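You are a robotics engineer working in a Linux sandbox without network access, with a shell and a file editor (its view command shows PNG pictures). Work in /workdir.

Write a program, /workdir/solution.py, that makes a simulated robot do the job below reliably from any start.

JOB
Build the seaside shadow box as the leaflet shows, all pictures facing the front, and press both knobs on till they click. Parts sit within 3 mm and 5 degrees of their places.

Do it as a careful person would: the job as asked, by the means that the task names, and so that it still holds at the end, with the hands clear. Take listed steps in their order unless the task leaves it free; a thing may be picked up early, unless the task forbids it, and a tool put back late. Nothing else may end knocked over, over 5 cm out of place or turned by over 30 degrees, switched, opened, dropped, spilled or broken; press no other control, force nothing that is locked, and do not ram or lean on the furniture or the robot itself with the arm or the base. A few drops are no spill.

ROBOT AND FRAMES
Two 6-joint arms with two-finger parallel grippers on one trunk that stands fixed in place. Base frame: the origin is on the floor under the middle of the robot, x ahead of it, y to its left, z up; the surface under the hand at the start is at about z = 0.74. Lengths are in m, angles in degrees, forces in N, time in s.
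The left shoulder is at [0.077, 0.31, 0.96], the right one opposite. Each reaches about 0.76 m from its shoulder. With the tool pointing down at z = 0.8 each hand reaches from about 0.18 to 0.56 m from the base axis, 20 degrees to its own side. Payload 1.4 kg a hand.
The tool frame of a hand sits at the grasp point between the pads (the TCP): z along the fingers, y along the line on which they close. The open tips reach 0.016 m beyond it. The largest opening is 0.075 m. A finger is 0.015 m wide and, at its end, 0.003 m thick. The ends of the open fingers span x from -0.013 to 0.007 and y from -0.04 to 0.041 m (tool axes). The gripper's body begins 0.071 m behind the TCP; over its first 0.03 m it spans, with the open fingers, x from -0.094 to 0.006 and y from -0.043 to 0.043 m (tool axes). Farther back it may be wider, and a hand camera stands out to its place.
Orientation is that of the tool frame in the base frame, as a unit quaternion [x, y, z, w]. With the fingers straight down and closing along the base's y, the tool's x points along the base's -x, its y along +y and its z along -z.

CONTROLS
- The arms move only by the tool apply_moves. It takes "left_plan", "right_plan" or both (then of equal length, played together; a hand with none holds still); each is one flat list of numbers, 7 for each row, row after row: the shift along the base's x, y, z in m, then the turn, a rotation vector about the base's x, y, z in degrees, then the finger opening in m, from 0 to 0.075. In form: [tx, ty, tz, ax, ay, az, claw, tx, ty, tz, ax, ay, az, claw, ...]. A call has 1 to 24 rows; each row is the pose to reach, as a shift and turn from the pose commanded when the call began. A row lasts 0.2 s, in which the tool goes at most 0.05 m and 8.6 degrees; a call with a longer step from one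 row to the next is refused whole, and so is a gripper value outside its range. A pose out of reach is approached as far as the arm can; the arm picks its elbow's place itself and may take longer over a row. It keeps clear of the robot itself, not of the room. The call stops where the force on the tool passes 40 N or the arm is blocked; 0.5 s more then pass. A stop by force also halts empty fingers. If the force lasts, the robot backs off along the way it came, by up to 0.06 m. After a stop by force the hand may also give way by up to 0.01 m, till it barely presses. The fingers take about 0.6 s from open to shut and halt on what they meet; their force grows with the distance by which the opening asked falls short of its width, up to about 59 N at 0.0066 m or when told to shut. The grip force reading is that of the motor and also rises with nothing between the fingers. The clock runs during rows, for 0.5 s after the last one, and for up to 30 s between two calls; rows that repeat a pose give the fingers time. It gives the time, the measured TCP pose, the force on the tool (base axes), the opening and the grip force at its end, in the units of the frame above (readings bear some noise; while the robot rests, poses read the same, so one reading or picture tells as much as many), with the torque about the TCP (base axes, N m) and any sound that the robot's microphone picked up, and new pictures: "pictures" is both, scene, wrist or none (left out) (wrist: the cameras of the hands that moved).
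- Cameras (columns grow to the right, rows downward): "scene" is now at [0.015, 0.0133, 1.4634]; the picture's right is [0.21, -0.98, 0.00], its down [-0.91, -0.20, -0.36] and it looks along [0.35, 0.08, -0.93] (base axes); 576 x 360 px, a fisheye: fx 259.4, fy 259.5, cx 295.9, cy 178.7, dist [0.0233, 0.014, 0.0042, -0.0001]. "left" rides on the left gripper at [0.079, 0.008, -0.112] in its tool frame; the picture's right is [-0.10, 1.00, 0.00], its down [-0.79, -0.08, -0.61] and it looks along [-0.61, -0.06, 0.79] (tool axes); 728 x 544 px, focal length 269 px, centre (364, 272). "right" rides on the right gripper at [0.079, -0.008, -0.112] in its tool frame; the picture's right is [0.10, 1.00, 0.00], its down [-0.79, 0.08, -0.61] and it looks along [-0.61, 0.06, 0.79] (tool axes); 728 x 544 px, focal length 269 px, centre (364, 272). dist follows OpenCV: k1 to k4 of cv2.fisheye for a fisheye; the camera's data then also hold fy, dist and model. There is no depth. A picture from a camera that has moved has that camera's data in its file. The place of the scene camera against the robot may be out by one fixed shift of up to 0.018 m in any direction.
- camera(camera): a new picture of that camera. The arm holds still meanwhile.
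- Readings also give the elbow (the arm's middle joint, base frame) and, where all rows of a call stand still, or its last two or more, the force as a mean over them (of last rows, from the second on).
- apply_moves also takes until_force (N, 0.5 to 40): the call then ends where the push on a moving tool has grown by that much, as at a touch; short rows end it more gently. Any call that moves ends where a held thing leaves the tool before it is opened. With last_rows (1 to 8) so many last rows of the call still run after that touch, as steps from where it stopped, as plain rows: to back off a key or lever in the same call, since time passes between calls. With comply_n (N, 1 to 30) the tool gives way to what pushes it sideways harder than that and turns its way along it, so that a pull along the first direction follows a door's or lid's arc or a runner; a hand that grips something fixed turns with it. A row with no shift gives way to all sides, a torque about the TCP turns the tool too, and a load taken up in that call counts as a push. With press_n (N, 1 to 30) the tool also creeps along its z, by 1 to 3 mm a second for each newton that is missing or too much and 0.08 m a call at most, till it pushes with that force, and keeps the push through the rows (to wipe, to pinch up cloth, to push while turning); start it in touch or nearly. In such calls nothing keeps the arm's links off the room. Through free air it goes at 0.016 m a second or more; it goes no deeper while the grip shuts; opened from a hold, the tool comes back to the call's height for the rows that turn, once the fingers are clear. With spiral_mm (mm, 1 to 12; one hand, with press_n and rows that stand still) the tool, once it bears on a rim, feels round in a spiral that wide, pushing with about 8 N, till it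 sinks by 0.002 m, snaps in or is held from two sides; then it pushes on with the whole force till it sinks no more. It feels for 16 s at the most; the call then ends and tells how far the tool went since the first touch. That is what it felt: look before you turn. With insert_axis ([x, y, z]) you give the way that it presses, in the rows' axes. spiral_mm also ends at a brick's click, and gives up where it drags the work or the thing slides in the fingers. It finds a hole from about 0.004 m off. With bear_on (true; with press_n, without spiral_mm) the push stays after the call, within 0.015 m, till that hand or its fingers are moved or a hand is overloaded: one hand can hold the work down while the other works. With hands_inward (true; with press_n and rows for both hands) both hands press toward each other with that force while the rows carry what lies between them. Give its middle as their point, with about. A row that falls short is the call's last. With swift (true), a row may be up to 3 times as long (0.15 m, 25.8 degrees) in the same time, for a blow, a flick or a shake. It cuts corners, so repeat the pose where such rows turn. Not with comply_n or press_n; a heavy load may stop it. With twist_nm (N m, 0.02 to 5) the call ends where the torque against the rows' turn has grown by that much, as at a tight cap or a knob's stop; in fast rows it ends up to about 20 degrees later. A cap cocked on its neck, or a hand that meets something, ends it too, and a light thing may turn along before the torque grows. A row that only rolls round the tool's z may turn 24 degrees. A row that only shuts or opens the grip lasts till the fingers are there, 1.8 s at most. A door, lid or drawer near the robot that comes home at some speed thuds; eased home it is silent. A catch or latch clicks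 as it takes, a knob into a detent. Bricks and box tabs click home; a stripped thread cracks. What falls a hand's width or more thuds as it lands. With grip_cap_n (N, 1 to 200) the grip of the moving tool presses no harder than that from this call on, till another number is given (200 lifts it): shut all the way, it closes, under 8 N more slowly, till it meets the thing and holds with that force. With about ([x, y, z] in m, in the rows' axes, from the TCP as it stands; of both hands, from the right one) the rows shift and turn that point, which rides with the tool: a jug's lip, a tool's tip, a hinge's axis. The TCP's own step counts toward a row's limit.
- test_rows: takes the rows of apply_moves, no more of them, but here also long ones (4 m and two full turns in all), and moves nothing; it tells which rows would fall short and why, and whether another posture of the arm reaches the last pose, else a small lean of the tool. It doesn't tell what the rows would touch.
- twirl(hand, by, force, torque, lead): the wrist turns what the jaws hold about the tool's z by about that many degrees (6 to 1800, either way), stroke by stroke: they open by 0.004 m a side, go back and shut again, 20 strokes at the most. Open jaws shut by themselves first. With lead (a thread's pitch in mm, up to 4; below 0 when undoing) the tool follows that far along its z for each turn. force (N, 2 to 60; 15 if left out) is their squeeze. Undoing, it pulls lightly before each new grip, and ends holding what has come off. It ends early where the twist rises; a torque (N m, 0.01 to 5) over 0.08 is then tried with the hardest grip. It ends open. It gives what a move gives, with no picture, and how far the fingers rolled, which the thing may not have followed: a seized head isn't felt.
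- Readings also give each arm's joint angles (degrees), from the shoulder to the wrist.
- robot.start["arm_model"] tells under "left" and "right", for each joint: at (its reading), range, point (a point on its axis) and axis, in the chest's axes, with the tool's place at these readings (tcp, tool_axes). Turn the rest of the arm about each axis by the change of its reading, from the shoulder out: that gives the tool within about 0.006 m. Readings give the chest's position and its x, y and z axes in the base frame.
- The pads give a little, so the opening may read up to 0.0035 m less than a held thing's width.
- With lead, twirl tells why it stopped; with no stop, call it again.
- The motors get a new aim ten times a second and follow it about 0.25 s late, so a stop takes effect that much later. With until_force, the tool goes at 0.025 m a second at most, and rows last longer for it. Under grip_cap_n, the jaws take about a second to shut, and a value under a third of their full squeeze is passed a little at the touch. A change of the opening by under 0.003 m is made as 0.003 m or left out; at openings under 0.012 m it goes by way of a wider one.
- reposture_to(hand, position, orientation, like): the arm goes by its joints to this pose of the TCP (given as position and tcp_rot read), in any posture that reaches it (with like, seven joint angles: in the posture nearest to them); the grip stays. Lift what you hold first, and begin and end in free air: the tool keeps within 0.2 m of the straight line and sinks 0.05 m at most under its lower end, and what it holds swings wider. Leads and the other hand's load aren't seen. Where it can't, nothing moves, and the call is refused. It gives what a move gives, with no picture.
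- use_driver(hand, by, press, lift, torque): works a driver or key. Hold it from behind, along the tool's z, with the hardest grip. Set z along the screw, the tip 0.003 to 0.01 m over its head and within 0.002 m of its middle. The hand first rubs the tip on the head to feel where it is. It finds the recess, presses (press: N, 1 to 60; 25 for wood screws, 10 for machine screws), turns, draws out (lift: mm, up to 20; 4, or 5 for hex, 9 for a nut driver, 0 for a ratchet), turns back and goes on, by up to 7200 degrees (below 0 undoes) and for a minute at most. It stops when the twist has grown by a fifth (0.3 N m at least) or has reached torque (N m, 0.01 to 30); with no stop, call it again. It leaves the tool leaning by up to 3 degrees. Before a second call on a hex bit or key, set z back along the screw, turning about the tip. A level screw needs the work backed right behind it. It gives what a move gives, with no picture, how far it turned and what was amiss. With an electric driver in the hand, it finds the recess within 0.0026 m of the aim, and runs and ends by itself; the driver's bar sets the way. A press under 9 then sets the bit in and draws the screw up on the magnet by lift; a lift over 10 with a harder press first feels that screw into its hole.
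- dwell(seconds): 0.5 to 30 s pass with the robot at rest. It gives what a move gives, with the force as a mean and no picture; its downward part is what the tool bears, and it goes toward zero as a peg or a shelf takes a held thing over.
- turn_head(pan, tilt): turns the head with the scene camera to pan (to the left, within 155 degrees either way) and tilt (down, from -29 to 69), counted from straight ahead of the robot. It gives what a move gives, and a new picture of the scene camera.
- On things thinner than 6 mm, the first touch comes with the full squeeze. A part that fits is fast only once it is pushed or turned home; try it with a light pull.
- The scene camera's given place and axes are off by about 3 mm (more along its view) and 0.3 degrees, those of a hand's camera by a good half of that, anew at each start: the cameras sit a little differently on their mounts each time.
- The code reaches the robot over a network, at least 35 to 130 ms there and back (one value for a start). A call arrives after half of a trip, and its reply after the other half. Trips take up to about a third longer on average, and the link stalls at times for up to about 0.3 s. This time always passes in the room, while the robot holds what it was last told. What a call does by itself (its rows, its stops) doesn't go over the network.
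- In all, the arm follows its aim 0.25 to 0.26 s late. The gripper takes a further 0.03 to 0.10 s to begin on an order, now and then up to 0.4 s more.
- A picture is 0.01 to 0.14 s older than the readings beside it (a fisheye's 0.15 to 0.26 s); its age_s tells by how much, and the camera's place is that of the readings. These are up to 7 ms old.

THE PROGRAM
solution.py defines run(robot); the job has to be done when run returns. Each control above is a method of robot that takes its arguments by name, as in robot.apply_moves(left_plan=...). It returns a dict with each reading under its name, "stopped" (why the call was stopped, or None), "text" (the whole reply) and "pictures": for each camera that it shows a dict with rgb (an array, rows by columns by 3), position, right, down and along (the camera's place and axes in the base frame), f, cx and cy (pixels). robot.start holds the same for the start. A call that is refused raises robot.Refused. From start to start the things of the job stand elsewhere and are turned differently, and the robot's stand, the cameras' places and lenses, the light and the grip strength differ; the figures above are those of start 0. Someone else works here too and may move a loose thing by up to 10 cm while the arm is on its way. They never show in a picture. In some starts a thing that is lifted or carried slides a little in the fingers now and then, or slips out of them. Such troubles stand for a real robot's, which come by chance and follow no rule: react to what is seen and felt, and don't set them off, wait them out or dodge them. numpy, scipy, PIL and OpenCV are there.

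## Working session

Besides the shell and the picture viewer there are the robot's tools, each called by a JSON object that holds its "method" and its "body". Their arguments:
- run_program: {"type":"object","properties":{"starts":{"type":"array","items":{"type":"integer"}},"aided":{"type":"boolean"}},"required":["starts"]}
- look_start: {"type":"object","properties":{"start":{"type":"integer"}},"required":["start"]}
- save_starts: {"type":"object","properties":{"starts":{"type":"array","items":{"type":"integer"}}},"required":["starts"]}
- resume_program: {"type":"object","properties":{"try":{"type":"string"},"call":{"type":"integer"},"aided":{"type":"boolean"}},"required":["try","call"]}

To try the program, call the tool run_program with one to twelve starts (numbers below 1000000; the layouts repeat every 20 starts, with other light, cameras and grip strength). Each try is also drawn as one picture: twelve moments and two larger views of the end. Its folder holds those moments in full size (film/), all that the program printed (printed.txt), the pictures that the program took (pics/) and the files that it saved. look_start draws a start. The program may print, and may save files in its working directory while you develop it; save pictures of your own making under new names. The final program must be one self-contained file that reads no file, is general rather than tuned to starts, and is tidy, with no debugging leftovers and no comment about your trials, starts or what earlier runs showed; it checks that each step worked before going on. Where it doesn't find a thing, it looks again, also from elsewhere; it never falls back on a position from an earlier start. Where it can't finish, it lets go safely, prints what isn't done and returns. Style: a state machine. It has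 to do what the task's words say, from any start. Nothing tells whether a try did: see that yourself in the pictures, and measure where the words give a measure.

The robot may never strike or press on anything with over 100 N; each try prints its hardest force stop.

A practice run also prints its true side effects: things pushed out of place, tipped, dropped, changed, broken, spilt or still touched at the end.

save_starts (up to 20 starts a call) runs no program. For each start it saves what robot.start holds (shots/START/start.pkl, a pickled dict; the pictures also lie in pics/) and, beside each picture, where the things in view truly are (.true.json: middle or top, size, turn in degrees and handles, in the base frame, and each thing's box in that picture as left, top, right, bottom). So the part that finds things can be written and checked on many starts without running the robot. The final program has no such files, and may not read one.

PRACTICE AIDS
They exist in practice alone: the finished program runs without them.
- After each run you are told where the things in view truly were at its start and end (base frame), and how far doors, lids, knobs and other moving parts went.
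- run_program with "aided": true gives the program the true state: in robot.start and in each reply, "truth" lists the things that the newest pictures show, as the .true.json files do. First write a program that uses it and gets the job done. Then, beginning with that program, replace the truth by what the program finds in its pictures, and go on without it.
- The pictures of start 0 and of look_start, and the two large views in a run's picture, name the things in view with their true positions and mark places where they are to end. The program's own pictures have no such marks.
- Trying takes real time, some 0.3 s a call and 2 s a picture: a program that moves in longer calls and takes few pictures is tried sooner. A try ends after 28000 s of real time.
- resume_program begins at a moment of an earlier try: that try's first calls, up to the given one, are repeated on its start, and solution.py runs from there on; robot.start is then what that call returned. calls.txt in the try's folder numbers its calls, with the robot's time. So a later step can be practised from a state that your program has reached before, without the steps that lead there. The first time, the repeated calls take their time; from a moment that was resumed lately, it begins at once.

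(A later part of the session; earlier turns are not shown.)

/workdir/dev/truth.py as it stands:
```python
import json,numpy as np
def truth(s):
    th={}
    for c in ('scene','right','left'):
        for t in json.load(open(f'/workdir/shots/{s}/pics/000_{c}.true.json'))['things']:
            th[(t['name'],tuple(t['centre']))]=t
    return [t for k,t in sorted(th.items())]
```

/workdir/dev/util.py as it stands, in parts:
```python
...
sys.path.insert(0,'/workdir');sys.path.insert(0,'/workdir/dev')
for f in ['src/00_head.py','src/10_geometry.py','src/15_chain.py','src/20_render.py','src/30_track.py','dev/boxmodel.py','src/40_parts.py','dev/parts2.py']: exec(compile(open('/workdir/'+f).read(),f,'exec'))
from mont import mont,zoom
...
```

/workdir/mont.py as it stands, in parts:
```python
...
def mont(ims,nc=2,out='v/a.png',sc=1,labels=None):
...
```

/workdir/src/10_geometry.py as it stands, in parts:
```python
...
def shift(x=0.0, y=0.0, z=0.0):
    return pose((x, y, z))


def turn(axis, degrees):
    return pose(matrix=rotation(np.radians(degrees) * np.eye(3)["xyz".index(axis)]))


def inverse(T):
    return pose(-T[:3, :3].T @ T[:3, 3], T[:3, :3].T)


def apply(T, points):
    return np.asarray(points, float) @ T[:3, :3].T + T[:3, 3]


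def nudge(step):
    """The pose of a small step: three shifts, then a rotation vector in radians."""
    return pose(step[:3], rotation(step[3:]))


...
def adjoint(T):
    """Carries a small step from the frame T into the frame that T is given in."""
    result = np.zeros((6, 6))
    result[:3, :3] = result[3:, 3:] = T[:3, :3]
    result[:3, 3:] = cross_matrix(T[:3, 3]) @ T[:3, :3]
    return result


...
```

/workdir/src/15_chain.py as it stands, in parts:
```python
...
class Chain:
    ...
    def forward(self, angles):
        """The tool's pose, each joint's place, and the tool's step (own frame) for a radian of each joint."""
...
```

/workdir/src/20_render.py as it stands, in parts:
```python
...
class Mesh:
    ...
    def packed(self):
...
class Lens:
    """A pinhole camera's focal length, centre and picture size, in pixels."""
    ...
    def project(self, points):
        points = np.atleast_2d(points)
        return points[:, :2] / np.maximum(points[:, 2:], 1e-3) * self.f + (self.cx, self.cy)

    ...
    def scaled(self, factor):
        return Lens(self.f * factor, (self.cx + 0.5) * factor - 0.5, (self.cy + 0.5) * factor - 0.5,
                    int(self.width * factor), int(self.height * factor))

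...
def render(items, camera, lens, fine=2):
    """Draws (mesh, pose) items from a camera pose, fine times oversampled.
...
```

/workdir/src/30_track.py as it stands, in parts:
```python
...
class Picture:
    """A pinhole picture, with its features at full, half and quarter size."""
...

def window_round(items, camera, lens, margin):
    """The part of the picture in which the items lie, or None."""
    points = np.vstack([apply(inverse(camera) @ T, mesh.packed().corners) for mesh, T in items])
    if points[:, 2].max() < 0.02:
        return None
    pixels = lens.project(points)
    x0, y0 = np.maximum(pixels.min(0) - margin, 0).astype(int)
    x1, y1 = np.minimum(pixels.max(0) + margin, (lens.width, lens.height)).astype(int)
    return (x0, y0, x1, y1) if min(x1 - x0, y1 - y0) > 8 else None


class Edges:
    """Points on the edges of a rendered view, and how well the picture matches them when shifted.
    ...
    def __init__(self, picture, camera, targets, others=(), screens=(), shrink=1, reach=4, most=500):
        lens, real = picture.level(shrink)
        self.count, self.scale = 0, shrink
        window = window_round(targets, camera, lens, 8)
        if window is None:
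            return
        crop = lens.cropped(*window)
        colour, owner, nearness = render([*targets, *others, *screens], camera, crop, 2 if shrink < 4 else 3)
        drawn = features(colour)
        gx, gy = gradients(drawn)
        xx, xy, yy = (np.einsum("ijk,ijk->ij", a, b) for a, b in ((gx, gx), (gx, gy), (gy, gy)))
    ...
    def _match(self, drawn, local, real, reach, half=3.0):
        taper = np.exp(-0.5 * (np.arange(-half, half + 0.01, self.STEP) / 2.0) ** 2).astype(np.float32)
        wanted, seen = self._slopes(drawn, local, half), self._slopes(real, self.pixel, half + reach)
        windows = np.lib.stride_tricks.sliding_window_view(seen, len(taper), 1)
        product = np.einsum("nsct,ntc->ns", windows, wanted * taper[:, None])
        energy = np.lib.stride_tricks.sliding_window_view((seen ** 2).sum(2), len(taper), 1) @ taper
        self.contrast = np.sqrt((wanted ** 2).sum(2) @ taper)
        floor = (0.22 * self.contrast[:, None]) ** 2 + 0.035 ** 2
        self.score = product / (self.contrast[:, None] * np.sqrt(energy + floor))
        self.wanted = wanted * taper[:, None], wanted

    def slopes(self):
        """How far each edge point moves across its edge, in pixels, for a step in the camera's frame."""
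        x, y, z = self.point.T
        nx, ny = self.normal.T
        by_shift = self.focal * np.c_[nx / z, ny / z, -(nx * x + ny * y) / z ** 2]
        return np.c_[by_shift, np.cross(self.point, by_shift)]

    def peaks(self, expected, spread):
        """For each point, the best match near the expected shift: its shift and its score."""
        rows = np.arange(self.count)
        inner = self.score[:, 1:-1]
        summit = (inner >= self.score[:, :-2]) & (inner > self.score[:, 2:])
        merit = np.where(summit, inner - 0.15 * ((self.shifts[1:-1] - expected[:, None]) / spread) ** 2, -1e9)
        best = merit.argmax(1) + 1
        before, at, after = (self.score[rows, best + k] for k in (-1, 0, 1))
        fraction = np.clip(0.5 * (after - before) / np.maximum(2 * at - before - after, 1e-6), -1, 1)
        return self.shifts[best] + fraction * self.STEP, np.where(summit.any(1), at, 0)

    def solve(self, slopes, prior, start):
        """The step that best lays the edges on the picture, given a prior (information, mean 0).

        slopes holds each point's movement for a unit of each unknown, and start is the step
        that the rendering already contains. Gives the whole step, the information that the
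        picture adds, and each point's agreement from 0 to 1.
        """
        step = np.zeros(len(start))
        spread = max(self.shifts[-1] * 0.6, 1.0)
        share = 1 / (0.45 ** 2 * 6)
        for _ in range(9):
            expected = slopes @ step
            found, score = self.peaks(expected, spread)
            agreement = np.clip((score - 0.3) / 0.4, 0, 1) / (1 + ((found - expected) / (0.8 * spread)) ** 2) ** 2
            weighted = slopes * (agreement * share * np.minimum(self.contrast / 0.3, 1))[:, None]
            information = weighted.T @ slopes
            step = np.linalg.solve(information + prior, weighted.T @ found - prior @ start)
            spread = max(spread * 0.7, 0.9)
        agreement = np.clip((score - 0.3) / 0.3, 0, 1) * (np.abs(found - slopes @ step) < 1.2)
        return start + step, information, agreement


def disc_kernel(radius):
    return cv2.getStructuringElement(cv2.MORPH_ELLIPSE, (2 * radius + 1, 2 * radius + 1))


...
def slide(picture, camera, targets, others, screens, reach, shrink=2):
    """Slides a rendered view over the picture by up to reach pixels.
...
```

View /workdir/v/a.png

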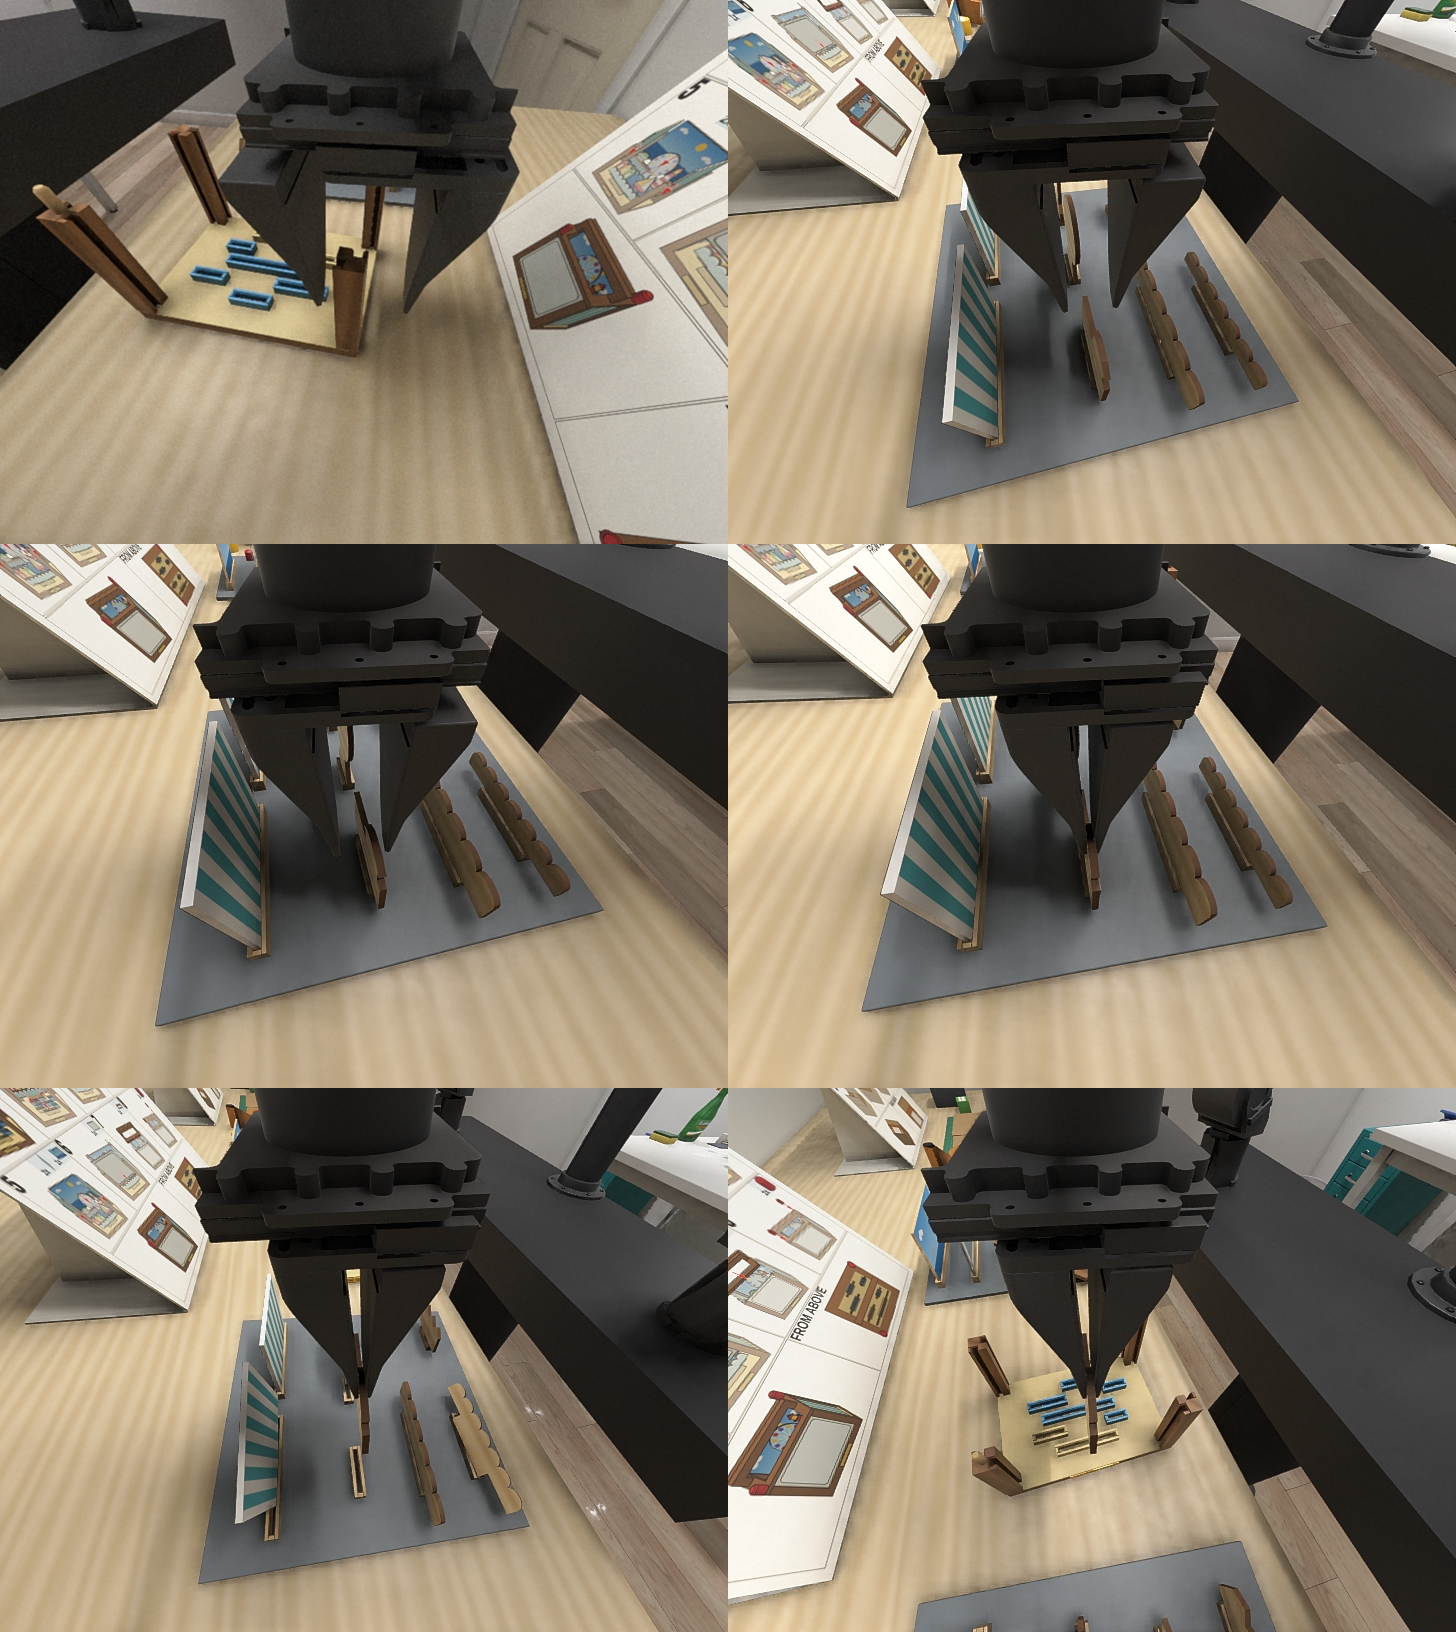

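```bash
cd /workdir; python3 - <<'E'
import re
s=open('src/30_track.py').read()
a=s.index("    def slopes(self):");b=s.index("    def peaks(self")
s=s[:a]+s[b:]
a=s.index("    def solve(self, slopes, prior, start):");b=s.index("def disc_kernel")
s=s[:a]+'''    def solve(self, maps, blurs, prior, start, trusted):
        """The step that best lays the edges on the picture, given a prior (information, mean 0).

        For each target, maps holds its step in the camera's frame for a unit of each unknown,
        blurs the spread of that step which no picture removes, and trusted whether to use it.
        start is the step that the rendering already contains. Gives the whole step, the
        information that the picture adds, and each point's agreement from 0 to 1.
        """
        slopes = pixel_slopes(self.point, self.normal, self.focal)
        members = [np.flatnonzero(self.item == number) for number in range(len(maps))]
        step, expected = np.zeros(len(start)), np.zeros(self.count)
        spread = max(self.shifts[-1] * 0.6, 1.0)
        for _ in range(9):
            found, score = self.peaks(expected, spread)
            agreement = np.clip((score - 0.3) / 0.4, 0, 1) / (1 + ((found - expected) / (0.8 * spread)) ** 2) ** 2
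            weighted = slopes * (0.8 * agreement * np.minimum(self.contrast / 0.3, 1))[:, None]
            information, pull = np.zeros(prior.shape), -prior @ start
            for own, moves, blur, used in zip(members, maps, blurs, trusted):
                if used and len(own):
                    sharp = weighted[own].T @ slopes[own]
                    softened = moves.T @ np.linalg.inv(np.eye(6) + sharp @ blur)
                    information += softened @ sharp @ moves
                    pull += softened @ (weighted[own].T @ found[own])
            step = np.linalg.solve(information + prior, pull)
            expected = (slopes * (maps @ step)[self.item]).sum(1)
            spread = max(spread * 0.7, 0.9)
        return start + step, information, np.clip((score - 0.3) / 0.3, 0, 1) * (np.abs(found - expected) < 1.2)


def pixel_slopes(points, directions, focal):
    """How far points move along directions in the picture, in pixels, for a step in the camera's frame."""
    x, y, z = np.atleast_2d(points).T
    nx, ny = np.asarray(directions, float).T
    by_shift = focal * np.c_[nx / z, ny / z, -(nx * x + ny * y) / z ** 2]
    return np.c_[by_shift, np.cross(points, by_shift)]


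'''+s[b:]
s=s.replace("        self.wanted = wanted * taper[:, None], wanted\n","").replace("self.count, self.scale = 0, shrink","self.count = 0")
s=s.replace('''def window_round(''','''def camera_pose(shot):
    axes = np.array([shot["right"], shot["down"], shot["along"]]).T
    return pose(shot["position"], Rotation.from_matrix(axes).as_matrix())


def hand_picture(shot):
    height, width = shot["rgb"].shape[:2]
    return Picture(shot["rgb"], Lens(shot["f"], shot["cx"] - 0.5, shot["cy"] - 0.5, width, height))


def overhead_picture(shot):
    """The fisheye's picture as a pinhole camera in its place would take it, looking straight down; and that pose."""
    lens = Lens(320, 340, 400, 680, 380)
    overhead = pose(shot["position"], np.array([[0, -1, 0], [-1, 0, 0], [0, 0, -1.0]]))
    pixels = np.mgrid[:lens.height, :lens.width][::-1].reshape(2, -1).T
    rays = lens.rays(pixels) @ (inverse(camera_pose(shot)) @ overhead)[:3, :3].T
    radius = np.hypot(rays[:, 0], rays[:, 1]) + 1e-9
    angle = np.arctan2(radius, rays[:, 2])
    scale = angle * np.polyval([*shot["dist"][::-1], 1], angle ** 2) / radius
    x, y = (shot[centre] - 0.5 + shot[focal] * rays[:, k] * scale
            for k, (centre, focal) in enumerate((("cx", "f"), ("cy", "fy"))))
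    maps = (values.reshape(lens.height, lens.width).astype(np.float32) for values in (x, y))
    return Picture(cv2.remap(shot["rgb"], *maps, cv2.INTER_CUBIC, borderMode=cv2.BORDER_REPLICATE), lens), overhead


def window_round(''')
open('src/30_track.py','w').write(s)
E
cat > src/50_belief.py <<'E'
# ---------------------------------------------------------------------------
# The belief: where everything is, and how surely (one Kalman filter)
# ---------------------------------------------------------------------------
def sigmas(mm, degrees):
    """Standard deviations of a step, from shifts in mm and turns in degrees (one for all, or one per axis)."""
    return np.r_[np.broadcast_to(mm, 3) * MM, np.radians(np.broadcast_to(degrees, 3))]


def flat(mm, degrees):
    """Standard deviations for a thing that stands on a level surface."""
    return sigmas((mm, mm, 0.1), (0.03, 0.03, degrees))


class Thing:
    """Anything with a pose against a parent (None for the base frame)."""

    def __init__(self, name, mesh, parent, local):
        self.name, self.mesh, self.parent, self.local = name, mesh, parent, local
        self.slopes, self.span = np.eye(6), None

    def pose(self):
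        return self.local if self.parent is None else self.parent.pose() @ self.local

    def item(self):
        return self.mesh, self.pose()

    def advance(self, step):
        self.local = self.local @ nudge(step)

    def rides_on(self, other):
        return self is other or (self.parent is not None and self.parent.rides_on(other))


class Joints(Thing):
    """The tool's pose as the motors read it, corrected by an offset for each joint."""

    def __init__(self, chain):
        super().__init__("joints", None, None, np.eye(4))
        self.chain, self.offsets = chain, np.zeros(6)
        self.reading, self.angles, self.places = chain.tool, chain.rest, None

    def advance(self, step):
        self.offsets = self.offsets + np.degrees(step)
        T, self.places, self.slopes = self.chain.forward(self.angles + self.offsets)
        self.local = self.reading @ inverse(self.chain.forward(self.angles)[0]) @ T

    def read(self, reading, angles):
        self.reading, self.angles = reading, angles
        self.advance(np.zeros(6))


class Belief:
    """The things, and the joint covariance of a small step of each against its parent."""

    def __init__(self):
        self.things, self.spread = [], np.zeros((0, 0))

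    def add(self, thing, sigma):
        size = len(self.spread)
        thing.span, self.spread = slice(size, size + 6), np.pad(self.spread, (0, 6))
        self.things.append(thing)
        self.loosen(thing, sigma)
        return thing

    def loosen(self, thing, sigma, about=np.eye(4)):
        """The thing may have moved by so much, about a frame given in its own."""
        root = adjoint(about) * sigma
        self.spread[thing.span, thing.span] += root @ root.T

    def fade(self, thing, share, sigma):
        """Keeps only a share of what is known of the thing's step."""
        self.spread[thing.span] *= share
        self.spread[:, thing.span] *= share
        self.loosen(thing, sigma * np.sqrt(1 - share ** 2))

    def put(self, thing, parent, local, sigma):
        thing.parent, thing.local = parent, local
        self.fade(thing, 0, sigma)

    def slopes(self, thing):
        """The thing's step, in its own frame, for a unit of each unknown."""
        result, back, link = np.zeros((6, len(self.spread))), inverse(thing.pose()), thing
        while link is not None:
            result[:, link.span] = adjoint(back @ link.pose()) @ link.slopes
            link = link.parent
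        return result

    def slopes_from(self, viewer, thing):
        """The thing's step against a viewer, in the viewer's frame."""
        return adjoint(inverse(viewer.pose()) @ thing.pose()) @ self.slopes(thing) - self.slopes(viewer)

    def attach(self, thing, parent):
        """From now on the thing rides on another parent."""
        before, place = self.slopes(thing), thing.pose()
        thing.parent, thing.local = parent, place if parent is None else inverse(parent.pose()) @ place
        change = np.eye(len(self.spread))
        change[thing.span] += before - self.slopes(thing)
        self.spread = change @ self.spread @ change.T

    def gain(self, rows, noise):
        return self.spread @ rows.T @ np.linalg.inv(rows @ self.spread @ rows.T + np.diag(np.square(noise)))

    def tell(self, rows, surprise, noise):
        """Takes in a measurement: rows times the unknowns are surprise, give or take noise."""
        gain = self.gain(rows, noise)
        self.advance(gain @ surprise)
        self.spread = self.spread - gain @ rows @ self.spread

    def advance(self, step):
        for thing in self.things:
            thing.advance(step[thing.span])

    def state(self):
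        return self.spread.copy(), [dict(vars(thing)) for thing in self.things]

    def restore(self, state):
        self.spread = state[0].copy()
        for thing, values in zip(self.things, state[1]):
            vars(thing).update(values)


E
cat > src/55_view.py <<'E'
# ---------------------------------------------------------------------------
# Seeing: fitting the belief to one picture, and searching it for a thing
# ---------------------------------------------------------------------------
class Match:
    """How well a thing's edges lay on a picture: the number of points, and the share that agreed."""

    def __init__(self, agreement=()):
        self.count = len(agreement)
        self.share = float(np.mean(agreement)) if self.count else 0.0
        self.seen = self.count >= 10 and self.share >= 0.4
        self.missing = self.count >= 20 and not self.seen


class View:
    """One picture, the camera that took it, and the hands that may hide parts of it."""

    def __init__(self, belief, picture, camera, hands):
        self.belief, self.picture, self.camera, self.hands = belief, picture, camera, hands

    def screens(self):
        return [item for hand in self.hands for item in hand.items()]

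    def corners(self, thing):
        """Some of the thing's corners that lie in the picture, in the camera's frame."""
        lens, corners = self.picture.lens, thing.mesh.packed().corners
        points = apply(inverse(self.camera.pose()) @ thing.pose(), corners[::1 + len(corners) // 60])
        pixels = lens.project(points)
        return points[(points[:, 2] > 0.03) & (pixels >= 0).all(1) & (pixels < (lens.width, lens.height)).all(1)]

    def doubt(self, thing):
        """How many pixels the thing may be off in the picture (one standard deviation)."""
        points, moves = self.corners(thing), self.belief.slopes_from(self.camera, thing)
        if not len(points):
            return 0.0
        spread = moves @ self.belief.spread @ moves.T
        rows = [pixel_slopes(points, axis, self.picture.lens.f) for axis in np.eye(2)]
        return np.sqrt(max(((slopes @ spread) * slopes).sum(1).mean() for slopes in rows))

    def rough_step(self, things):
        """A first step that lays the things roughly on the picture, all together."""
        lens, camera = self.picture.lens, self.camera.pose()
        moves = self.belief.slopes_from(self.camera, things[0])
        most = 2.5 * np.degrees(np.sqrt(moves[5] @ self.belief.spread @ moves[5]))
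        reach, items, tries = min(3 * self.doubt(things[0]), 90), [thing.item() for thing in things], []
        for roll in 2.5 * np.arange(-int(most / 2.5), int(most / 2.5) + 1):
            found = slide(self.picture, camera @ turn("z", roll), items, (), (), reach)
            if found:
                tries.append((*found, roll))
        if not tries:
            return np.zeros(len(self.belief.spread))
        _, pixels, middle, roll = max(tries, key=lambda found: found[0])
        before = apply(turn("z", roll), middle)
        rows = np.vstack([pixel_slopes(before, np.eye(2), lens.f), np.eye(6)[5]]) @ moves
        surprise = np.r_[(lens.project(middle) - lens.project(before))[0] + pixels, -np.radians(roll)]
        return self.belief.gain(rows, (1, 1, np.radians(1))) @ surprise

    def study(self, things, others=(), doubt=None):
        """Fits the belief to the things' edges, the first thing being the main one. Gives each thing's Match."""
        belief, matches = self.belief, {thing: Match() for thing in things}
        things = [thing for thing in things if len(self.corners(thing))]
        if not things:
            return matches
        before, prior = belief.state(), np.linalg.inv(belief.spread)
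        step, information = np.zeros(len(prior)), 0
        if doubt is None:
            doubt = self.doubt(things[0])
            if doubt > 5:
                step = self.rough_step([thing for thing in things if not thing.rides_on(self.camera.parent)] or things)
        levels = [(4, 4), (2, 4), (2, 3), (1, 3), (1, 2)] if doubt > 2.5 else [(2, 4), (1, 3), (1, 2)]
        for shrink, reach in levels:
            belief.restore(before)
            belief.advance(step)
            camera = self.camera.pose()
            edges = Edges(self.picture, camera, [thing.item() for thing in things],
                          [thing.item() for thing in others], self.screens(), shrink, reach)
            if not edges.count:
                continue
            maps = np.array([belief.slopes_from(self.camera, thing) for thing in things])
            blurs = [self.blur(inverse(camera) @ thing.pose()) for thing in things]
            result = edges.solve(maps, blurs, prior, step, [True] * len(things))
            if (shrink, reach) == levels[-1]:
                matches.update({thing: Match(result[2][edges.item == k]) for k, thing in enumerate(things)})
                result = edges.solve(maps, blurs, prior, step, [matches[thing].seen for thing in things])
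                information = result[1]
            step = result[0]
        belief.restore(before)
        if any(match.seen for match in matches.values()):
            belief.advance(step)
            belief.spread = np.linalg.inv(prior + information)
        return matches

    def blur(self, place):
        """The spread of a thing's pose that one picture leaves, for faults of the lens and of the model."""
        root = adjoint(place) * sigmas(0.1 + 0.25 * np.linalg.norm(place[:3, 3]) / self.picture.lens.f / MM, 0.08)
        return root @ root.T

    def on_level(self, pixels, z):
        """Where the rays through the pixels meet a height."""
        camera = self.camera.pose()
        rays = self.picture.lens.rays(pixels) @ camera[:3, :3].T
        return camera[:3, 3] + rays * ((z - camera[2, 3]) / np.minimum(rays[:, 2], -0.05))[:, None]

    def slid(self, things, guess, distance, shrink):
        """The best match of the things when the first is slid over its level from a guess: score and pose."""
        camera, lens = self.camera.pose(), self.picture.lens
        move = guess @ inverse(things[0].pose())
        reach = min(distance * lens.f / np.linalg.norm(guess[:3, 3] - camera[:3, 3]), 120)
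        found = slide(self.picture, camera, [(thing.mesh, move @ thing.pose()) for thing in things], (), (), reach, shrink)
        if not found:
            return -1.0, guess
        middle = apply(camera, found[2])
        return found[0], shift(*self.on_level(lens.project(found[2]) + found[1], middle[2])[0] - middle) @ guess

    def search(self, things, guesses, distance, sigma, others=(), keep=4):
        """Seeks the first thing, with those riding on it, within a distance of the guessed poses.

        If it is found the belief takes it in. Gives its Match.
        """
        belief, thing = self.belief, things[0]
        size = np.ptp(thing.mesh.packed().corners, axis=0).max()
        span = size * self.picture.lens.f / np.linalg.norm(guesses[0][:3, 3] - self.camera.pose()[:3, 3]) if guesses else 0
        shrink = 4 if span > 200 else 2 if span > 50 else 1
        ranked = sorted((self.slid(things, guess, distance, shrink) for guess in guesses), key=lambda pair: -pair[0])
        ranked = sorted((self.slid(things, guess, 0.02, max(shrink // 2, 1)) for _, guess in ranked[:3 * keep]),
                        key=lambda pair: -pair[0])
        before, tried = belief.state(), []
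        best = 0, Match(), before
        for _, guess in ranked:
            if len(tried) < keep and all(np.greater(gap(guess, other), (0.01, 8)).any() for other in tried):
                tried.append(guess)
                belief.restore(before)
                belief.put(thing, None, guess, sigma)
                matches = self.study(things, others, doubt=3 if shrink > 2 else 0)
                merit = np.average([match.share for match in matches.values()],
                                   weights=[match.count + 1e-9 for match in matches.values()])
                if matches[thing].seen and merit > best[0]:
                    best = merit, matches[thing], belief.state()
        belief.restore(best[2])
        return best[1]

    def red_spots(self, z, diameter):
        """The places, on a level, of red patches of about that size."""
        rgb = cv2.GaussianBlur(self.picture.rgb, (0, 0), 0.7).astype(np.float32)
        red = (rgb[..., 0] > 1.75 * rgb[..., 1] + 8) & (rgb[..., 0] > 1.6 * rgb[..., 2] + 8)
        count, _, stats, middles = cv2.connectedComponentsWithStats(red.astype(np.uint8))
        if count < 2:
            return []
        places, camera = self.on_level(middles[1:], z), self.camera.pose()
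        across = diameter * self.picture.lens.f / ((places - camera[:3, 3]) @ camera[:3, 2])
        fill = stats[1:, cv2.CC_STAT_AREA] / across ** 2
        return list(places[(fill > 0.2) & (fill < 2.6)])


E
cat > dev/load.py <<'E'
import sys,pickle,time,glob,os
sys.path.insert(0,'/workdir');sys.path.insert(0,'/workdir/dev')
for f in sorted(glob.glob('/workdir/src/*.py')): exec(compile(open(f).read(),f,'exec'))
from mont import mont,zoom
from truth import truth
np.set_printoptions(precision=2,suppress=True,linewidth=200)
def overlay(P,cam,items,s=1):
    lens=P.lens.scaled(s);col,own,near=render(items,cam,lens,2)
    im=cv2.resize(P.rgb,(lens.width,lens.height),interpolation=cv2.INTER_CUBIC)
    e=cv2.Canny(col,30,60)>0;im[e]=(im[e]*0.35+np.array([0,255,0])*0.65).astype(np.uint8);return im
def shot(s): return pickle.load(open(f'/workdir/shots/{s}/start.pkl','rb'))
E
python3 - <<'E'
exec(open('/workdir/dev/load.py').read())
ims=[overhead_picture(shot(s)['pictures']['scene'])[0].rgb[40:,60:] for s in range(20)]
mont(ims[:12],3,labels=range(12))
E
```

```text
(no output)
```

View /workdir/v/a.png

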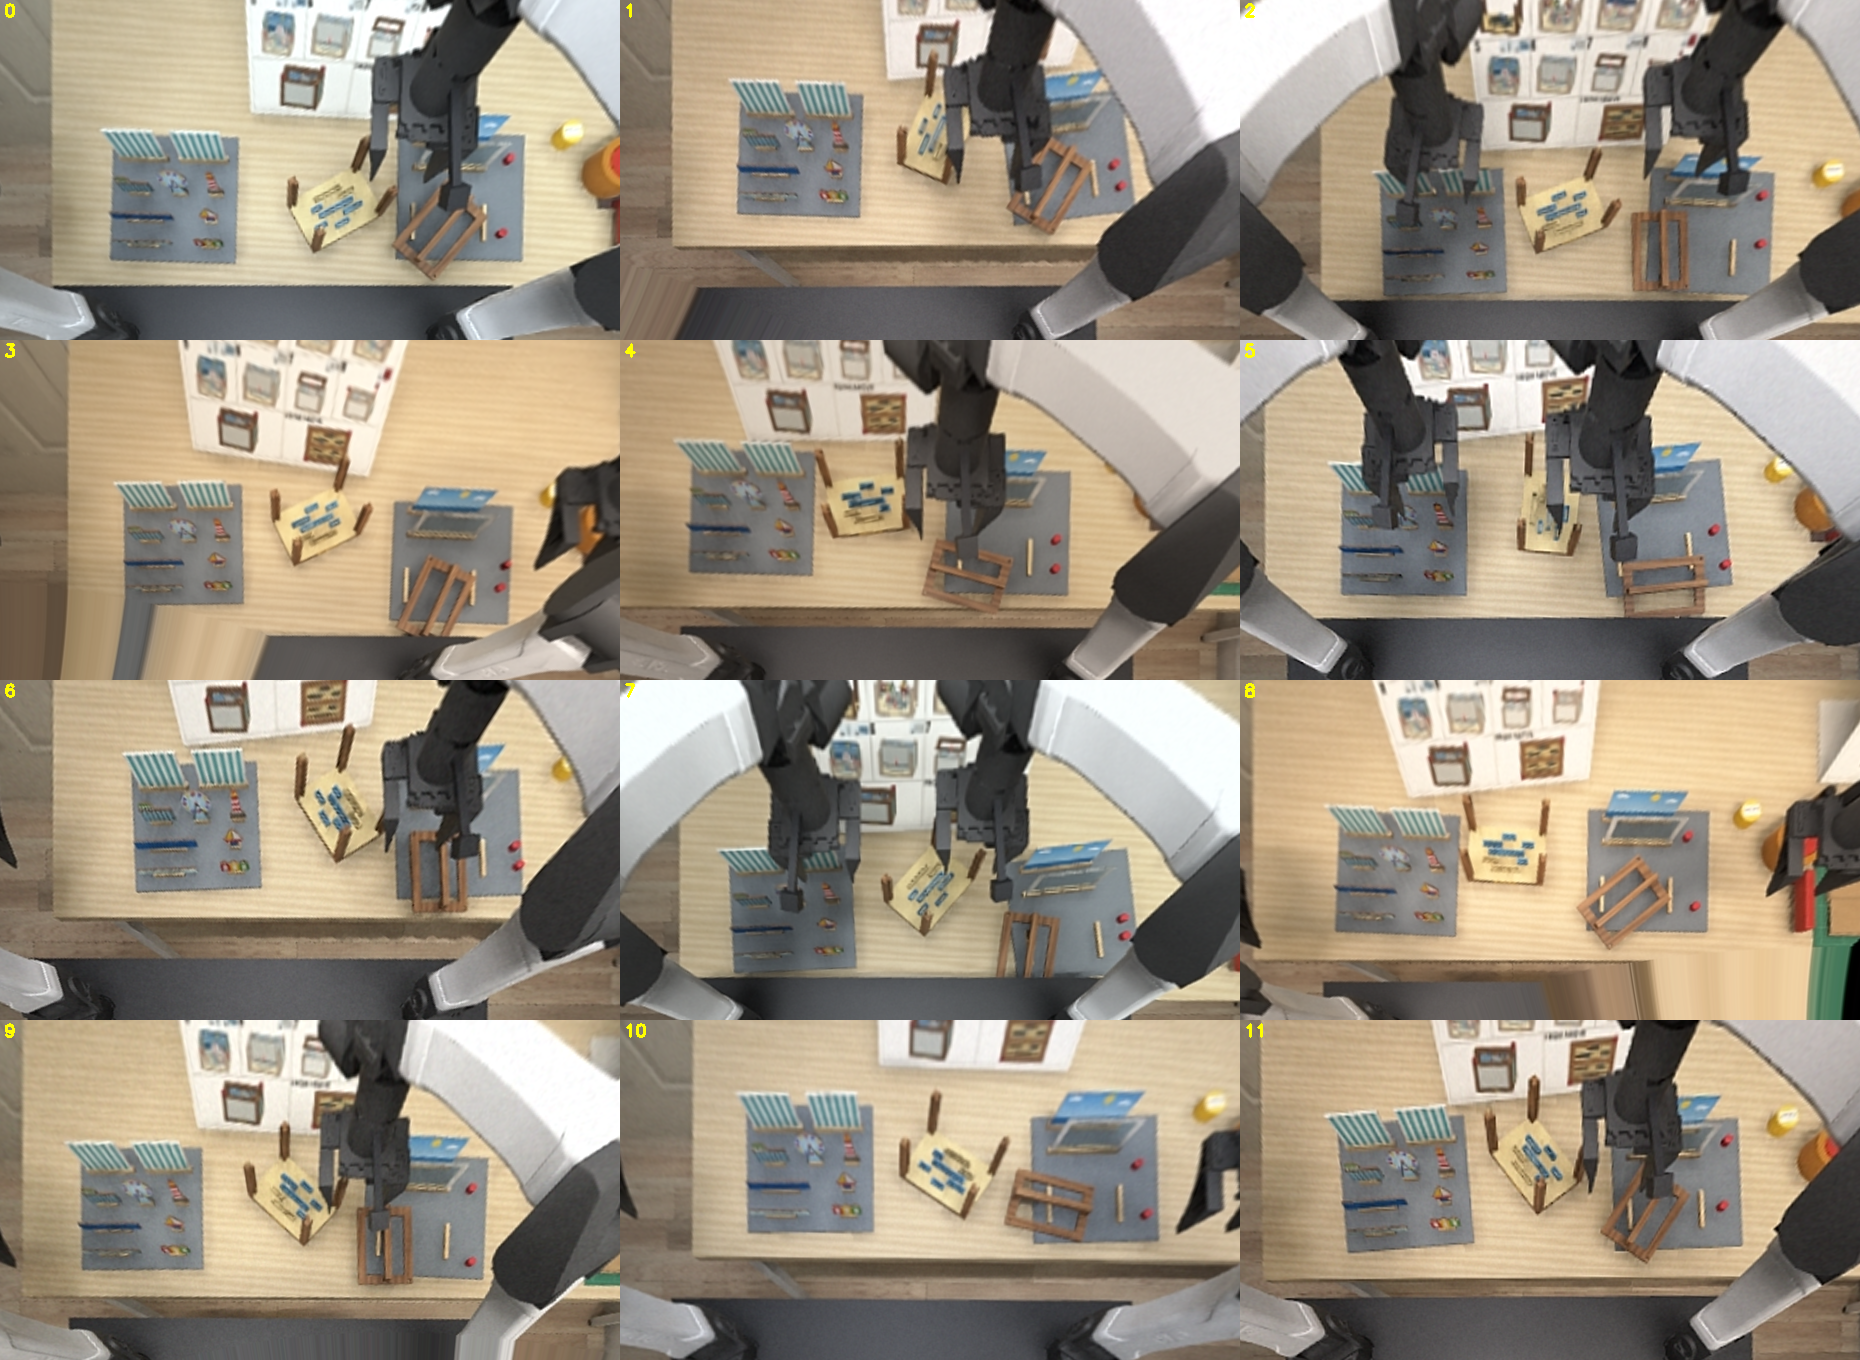

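```bash
cd /workdir; python3 - <<'E'
import pickle,glob
for f in sorted(glob.glob('runs/*/out.pkl')):
    o=pickle.load(open(f,'rb'))
    seen=set()
    for r in o:
        if isinstance(r,dict) and 'text' in r:
            for l in r['text'].split('\n'):
                k=l.split(':')[0][:40]
                if not any(k.startswith(p) for p in('left_','right_','time','chest','head','left joints','right joints','stops so')) and l not in seen:
                    seen.add(l);print(f,l[:300])
E
grep -h -i "reach\|STOP" runs/*/printed.txt | cut -c1-400 | sort | uniq | head -20; ls runs/*; head -c 1500 runs/007_start0/calls.txt
```

```text
runs/003_start0/out.pkl right hand out of reach, approached as far as the arm can: row 2 (row 2: joint 4 at its end (1 is at the shoulder); short by 0.037 m and 1.0 degrees)
runs/003_start0/out.pkl right hand out of reach, approached as far as the arm can: row 1 (row 1: joint 4 at its end (1 is at the shoulder); short by 0.03 m and 3.0 degrees)
runs/005_start2/out.pkl left hand out of reach, approached as far as the arm can: row 3 (row 3: joint 6 at its end (1 is at the shoulder); short by 0.003 m and 3.0 degrees)
runs/006_start10/out.pkl taken
runs/007_start0/out.pkl taken
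STOP stopped in row 2 (left hand): the force on the tool passed its limit at 42 N (the readings are from after the stop); the commanded pose is now the measured one
STOP stopped in row 3 (left hand): the force on the tool passed its limit at 40 N (the readings are from after the stop); the commanded pose is now the measured one
STOP stopped in row 3 (left hand): the force on the tool passed its limit at 45 N (the readings are from after the stop); the commanded pose is now the measured one
right hand out of reach, approached as far as the arm can: row 1 (row 1: joint 4 at its end (1 is at the shoulder); short by 0.03 m and 3.0 degrees)
right hand out of reach, approached as far as the arm can: row 2 (row 2: joint 4 at its end (1 is at the shoulder); short by 0.037 m and 1.0 degrees)
stops so far: 3, the hardest at 45 N
unreach [ 0.378 -0.082  0.9  ]
unreach [0.5, 0.03, 0.9]
unreach [0.535, 0.13, 0.91]
unreach [0.575, 0.03, 0.99]
unreach [0.575, 0.13, 0.99]
runs/002_start1:
pics

runs/003_start0:
calls.txt
film
film.png
out.pkl
pics
printed.txt
solution.py

runs/004_start7:
calls.txt
film
film.png
out.pkl
pics
printed.txt
solution.py

runs/005_start2:
calls.txt
film
film.png
out.pkl
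pics
printed.txt
solution.py

runs/006_start10:
calls.txt
film
film.png
log.pkl
out.pkl
pics
printed.txt
solution.py

runs/007_start0:
calls.txt
film
film.png
log.pkl
out.pkl
pics
printed.txt
solution.py
1 1.4 s apply_moves
2 3.3 s apply_moves
3 5.3 s apply_moves
4 6.8 s apply_moves
5 8.3 s apply_moves
6 9.7 s apply_moves
7 11.2 s apply_moves
8 12.6 s apply_moves
9 14.1 s apply_moves
10 15.8 s apply_moves
11 17.0 s apply_moves
12 19.3 s apply_moves
13 22.4 s apply_moves
14 24.4 s apply_moves
15 25.8 s apply_moves
16 27.3 s apply_moves
17 28.7 s apply_moves
18 30.1 s apply_moves
19 31.6 s apply_moves
20 33.0 s apply_moves
21 34.5 s apply_moves
22 35.5 s apply_moves
23 36.8 s apply_moves
24 38.0 s apply_moves
25 39.1 s apply_moves
26 40.3 s apply_moves
27 41.6 s apply_moves
28 42.8 s apply_moves
29 44.1 s apply_moves
30 45.3 s apply_moves
31 46.5 s apply_moves
32 47.8 s apply_moves
33 49.1 s apply_moves
34 50.1 s apply_moves
35 51.6 s apply_moves
36 54.2 s apply_moves
37 55.1 s apply_moves
38 56.8 s apply_moves
39 58.6 s apply_moves
40 62.1 s apply_moves
41 64.8 s apply_moves
42 65.0 s camera
```

```bash
cd /workdir; cat runs/006_start10/printed.txt | cut -c1-200 | head -150
```

```text
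t 93.61999344825745
[50.0, 44.8, 0.0, 59.9, 75.6, 87.5, -41.3] [0.3491, -0.0106, 0.9015]
[50.0, 44.8, 0.0, 59.9, 75.6, 87.5, -41.3] [0.3493, -0.0106, 0.9018]
[49.9, 44.8, 0.0, 59.9, 75.6, 87.5, -41.3] [0.3495, -0.0105, 0.9019]
[49.9, 44.8, 0.0, 59.8, 75.6, 87.5, -41.3] [0.3496, -0.0105, 0.9022]
[49.9, 44.8, 0.0, 59.8, 75.6, 87.5, -41.3] [0.3498, -0.0106, 0.9024]
t 125.91376495361328
t 148.6360342502594
t 168.83641529083252
taken
```

```bash
cd /workdir; sed -n '/^def run/,$p' runs/006_start10/solution.py; python3 - <<'E'
exec(open('/workdir/dev/load.py').read())
log=pickle.load(open('runs/006_start10/log.pkl','rb'));print(len(log));print(log[0])
E
```

```text
def run(robot):
    R=Arm(robot,'right');L=Arm(robot,'left');KR=Kin(robot.start,'right');KL=Kin(robot.start,'left')
    out=[];log=[]
    t0=time.time()
    R.go([0.3,-0.35,0.95],DOWN)
    p0=np.array([0.36,0.0,0.90]);R0=rz(-90)@DOWN
    L.go(p0,R0,hold=3)
    q0=KL.ik(p0,R0)[0]
    def gq(q,hold=1,tag=''):
        p,Rm=KL.fk(q);rep=L.go(p,Rm,hold=hold)
        log.append((tag,q.copy(),np.array(rep['left_joint angles'])[KL.k],L.read(),rep['left_contact_force'],rep['time']))
    for j in range(6):
        for a in [0.25,0.5,0.75,1,1.25,1.5,2,2.5,2,1.5,1,0.5,0.25,0,-0.25,-0.5,-1,-1.5,-2,-2.5,0]:
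            q=q0.copy();q[j]+=a;gq(q,tag='j%d'%j)
    print('t',time.time()-t0)
    rng=np.random.default_rng(0)
    for k in range(30): gq(q0+rng.normal(0,1.5,6),tag='r')
    for k in range(5):
        rep=robot.dwell(seconds=2);print(rep['left_joint angles'],rep['left_position'])
    print('t',time.time()-t0)
    L.go([0.30,0.0,0.95],rz(-60)@ry(25)@DOWN)
    for w in (0.075,0.05,0.025,0.004,0.0):
        out.append(L.go(w=w,hold=4,pictures='wrist'))
    L.go([0.30,0.3,0.95],DOWN,w=0.075)
    R.go([0.30,0.0,0.95],rz(60)@ry(25)@DOWN)
    for w in (0.075,0.05,0.025,0.004,0.0):
        out.append(R.go(w=w,hold=4,pictures='wrist'))
    print('t',time.time()-t0)
    R.go([0.30,-0.15,0.95],rz(90)@ry(-45)@DOWN,w=0.075)
    for yaw,w in((0,0.075),(0,0.004),(-90,0.004),(-90,0.04),(-135,0.02),(-45,0.02),(70,0.02)):
        L.go([0.32,0.01,0.90],rz(yaw)@DOWN,w=w,hold=3)
        rep=robot.camera(camera='right');out.append(rep)
    print('t',time.time()-t0)
    print(rep['text'])
    save('out.pkl',out);save('log.pkl',log)
156
('j0', array([ 49.16,  44.29,  61.45,  74.26,  90.  , -41.09]), array([ 49.1,  43.8,  61.8,  74.2,  90.1, -40.9]), (array([ 0.36, -0.  ,  0.9 ]), array([[ 0.,  1.,  0.],
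       [ 1.,  0., -0.],
       [-0.,  0., -1.]])), [-1.3, 1.9, -0.5], 6.0)
```

```bash
cd /workdir; python3 - <<'E'
exec(open('/workdir/dev/load.py').read())
log=pickle.load(open('runs/006_start10/log.pkl','rb'))
q0=log[0][1].copy();q0[0]-=0.25
for j in range(6):
    L=[l for l in log if l[0]=='j%d'%j]
    print('j',j);print(' cmd ',np.array([l[1][j]-q0[j] for l in L]));print(' read',np.array([l[2][j]-q0[j] for l in L]))
R=[l for l in log if l[0]=='r']
for a,b in zip(R,R[1:]): print(b[1]-a[2],b[1]-b[2])
E
```

```text
j 0
 cmd  [ 0.25  0.5   0.75  1.    1.25  1.5   2.    2.5   2.    1.5   1.    0.5   0.25  0.   -0.25 -0.5  -1.   -1.5  -2.   -2.5   0.  ]
 read [ 0.19  0.29  0.59  0.89  1.09  1.19  1.79  2.29  2.09  1.69  1.19  0.69  0.39  0.19 -0.01 -0.21 -0.91 -1.41 -1.81 -2.31 -0.21]
j 1
 cmd  [ 0.25  0.5   0.75  1.    1.25  1.5   2.    2.5   2.    1.5   1.    0.5   0.25  0.   -0.25 -0.5  -1.   -1.5  -2.   -2.5   0.  ]
 read [-0.09  0.01  0.01  0.91  0.91  1.11  1.11  1.71  1.71  1.71  1.61  1.41  0.81  0.81  0.31  0.41  0.01 -0.59 -0.99 -1.89 -1.29]
j 2
 cmd  [ 0.25  0.5   0.75  1.    1.25  1.5   2.    2.5   2.    1.5   1.    0.5   0.25  0.   -0.25 -0.5  -1.   -1.5  -2.   -2.5   0.  ]
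 read [ 0.85  0.85  1.35  1.55  1.55  1.75  2.55  2.25  2.05  1.55  1.45  0.75  0.05 -0.15 -0.65 -0.65 -0.95 -1.15 -2.05 -2.85 -1.45]
j 3
 cmd  [ 0.25  0.5   0.75  1.    1.25  1.5   2.    2.5   2.    1.5   1.    0.5   0.25  0.   -0.25 -0.5  -1.   -1.5  -2.   -2.5   0.  ]
 read [ 0.54  0.54  0.74  0.74  1.74  1.64  1.74  2.04  1.94  1.74  1.44  0.84  0.84 -0.06  0.04 -0.46 -0.76 -0.86 -1.46 -2.06  0.04]
j 4
 cmd  [ 0.25  0.5   0.75  1.    1.25  1.5   2.    2.5   2.    1.5   1.    0.5   0.25  0.   -0.25 -0.5  -1.   -1.5  -2.   -2.5   0.  ]
 read [-0.   0.2  0.6  0.6  0.6  1.3  1.6  2.3  2.2  1.8  1.5  1.1  0.7  0.3  0.3 -0.  -0.3 -1.1 -1.5 -2.1 -0.4]
j 5
 cmd  [ 0.25  0.5   0.75  1.    1.25  1.5   2.    2.5   2.    1.5   1.    0.5   0.25  0.   -0.25 -0.5  -1.   -1.5  -2.   -2.5   0.  ]
 read [ 0.09  0.39  0.39  0.59  0.59  1.39  1.59  2.29  2.29  1.69  1.69  1.09  0.59  0.49  0.09 -0.01 -0.71 -1.11 -1.81 -2.01 -0.41]
[ 1.86  1.31 -1.8  -2.03 -0.53  0.07] [ 0.06  0.41  0.3  -0.83 -0.23  0.07]
[-5.38 -1.34 -0.52 -0.03 -0.11 -0.47] [-0.08 -0.94 -0.12  0.17 -0.11 -0.17]
[ 4.02  0.95  1.56  3.31 -0.29  0.84] [ 0.02  1.15 -1.14  1.01 -0.29  0.14]
[ 0.76 -0.27 -2.06 -2.42  0.02 -0.06] [ 0.26 -0.17 -0.96  0.28  0.12 -0.06]
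[-2.61 -0.63 -0.09  2.47  1.13  0.14] [-0.21 -0.83  0.11  0.37  0.23  0.14]
[ 0.32 -0.71  1.53  1.8  -1.98  1.88] [ 0.12 -0.61  0.33  0.7  -0.48  0.28]
[ 3.12  0.76 -0.45 -2.01  3.59  0.95] [ 0.12  0.76 -0.35 -0.01  0.19  0.15]
[ 0.81  1.56 -0.21 -1.35 -2.   -1.81] [ 0.11  0.56 -0.11  0.05 -0.5  -0.11]
[-4.53 -0.82 -0.    2.91 -2.27 -2.08] [-0.03 -0.92  0.1   0.21 -0.47 -0.48]
[ 1.25 -3.27  2.06 -1.58  1.8   0.12] [ 0.15 -0.87  0.66 -0.38  0.2   0.12]
[ 3.18  2.87 -1.   -2.94 -0.22  1.53] [-0.02  1.17 -0.9  -0.04 -0.12  0.13]
[-0.89 -1.74  0.88  1.28 -1.19  0.51] [-0.39 -0.64 -0.62  0.78 -0.29  0.41]
[-1.82  3.29 -3.07  1.81  0.14 -2.63] [-0.22  0.89 -0.97  0.61 -0.06 -0.23]
[-2.21 -1.17 -0.38  3.51 -0.63  3.94] [-0.21 -0.77 -0.38  0.71 -0.33  0.04]
[ 1.27  0.65 -1.9  -2.34  1.18 -0.94] [ 0.27  0.25  0.3  -0.44  0.28 -0.14]
[ 0.95 -2.99 -1.06 -1.44  0.66 -0.21] [-0.05 -1.39 -0.46  0.36  0.46 -0.31]
[-0.54 -2.12  2.86  0.54 -1.37 -0.86] [-0.24 -0.72 -0.34  0.64 -0.47 -0.36]
[-3.37  1.47 -2.52  2.73  0.49 -0.99] [ 0.03  0.37  0.28  0.13  0.29 -0.39]
[ 4.45 -1.35  3.28  1.05  1.67  1.06] [ 0.25 -0.85 -0.32  1.05  0.27  0.26]
[ 0.39  1.55 -2.34 -2.18 -1.2  -2.65] [ 0.19  0.75 -0.14 -0.08 -0.4  -0.45]
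[-3.13 -0.12 -1.1   0.52 -1.76  1.11] [-0.23 -0.32 -0.1   0.12 -0.46  0.21]
[2.44 1.27 0.73 3.23 3.21 1.53] [0.34 0.37 0.53 0.13 0.21 0.43]
[-3.74  0.23  1.06 -0.8  -1.34 -0.72] [ 0.06 -0.07  1.06 -0.5  -0.44 -0.32]
[ 4.08 -2.45 -2.3  -1.3  -2.2   0.73] [ 0.38 -0.75 -0.3   0.3  -0.3   0.53]
[-0.53 -0.09  1.28 -0.3   0.89 -3.32] [-0.03  0.01  0.18  0.1   0.59 -0.22]
[ 0.86 -0.27 -0.33 -2.73  1.37  1.56] [ 0.36 -0.27 -0.03 -0.43  0.27  0.16]
[-0.89 -0.47  4.48  3.09 -0.37 -1.62] [-0.29 -0.37  0.38  0.39 -0.27 -0.32]
[ 2.98  1.36 -0.75  0.54  0.98  2.47] [ 0.18  1.06 -0.85  0.54  0.38  0.37]
[-1.37 -0.54 -4.66  2.01 -3.9  -0.55] [-0.17 -0.84 -0.76  0.21 -0.4  -0.15]
```

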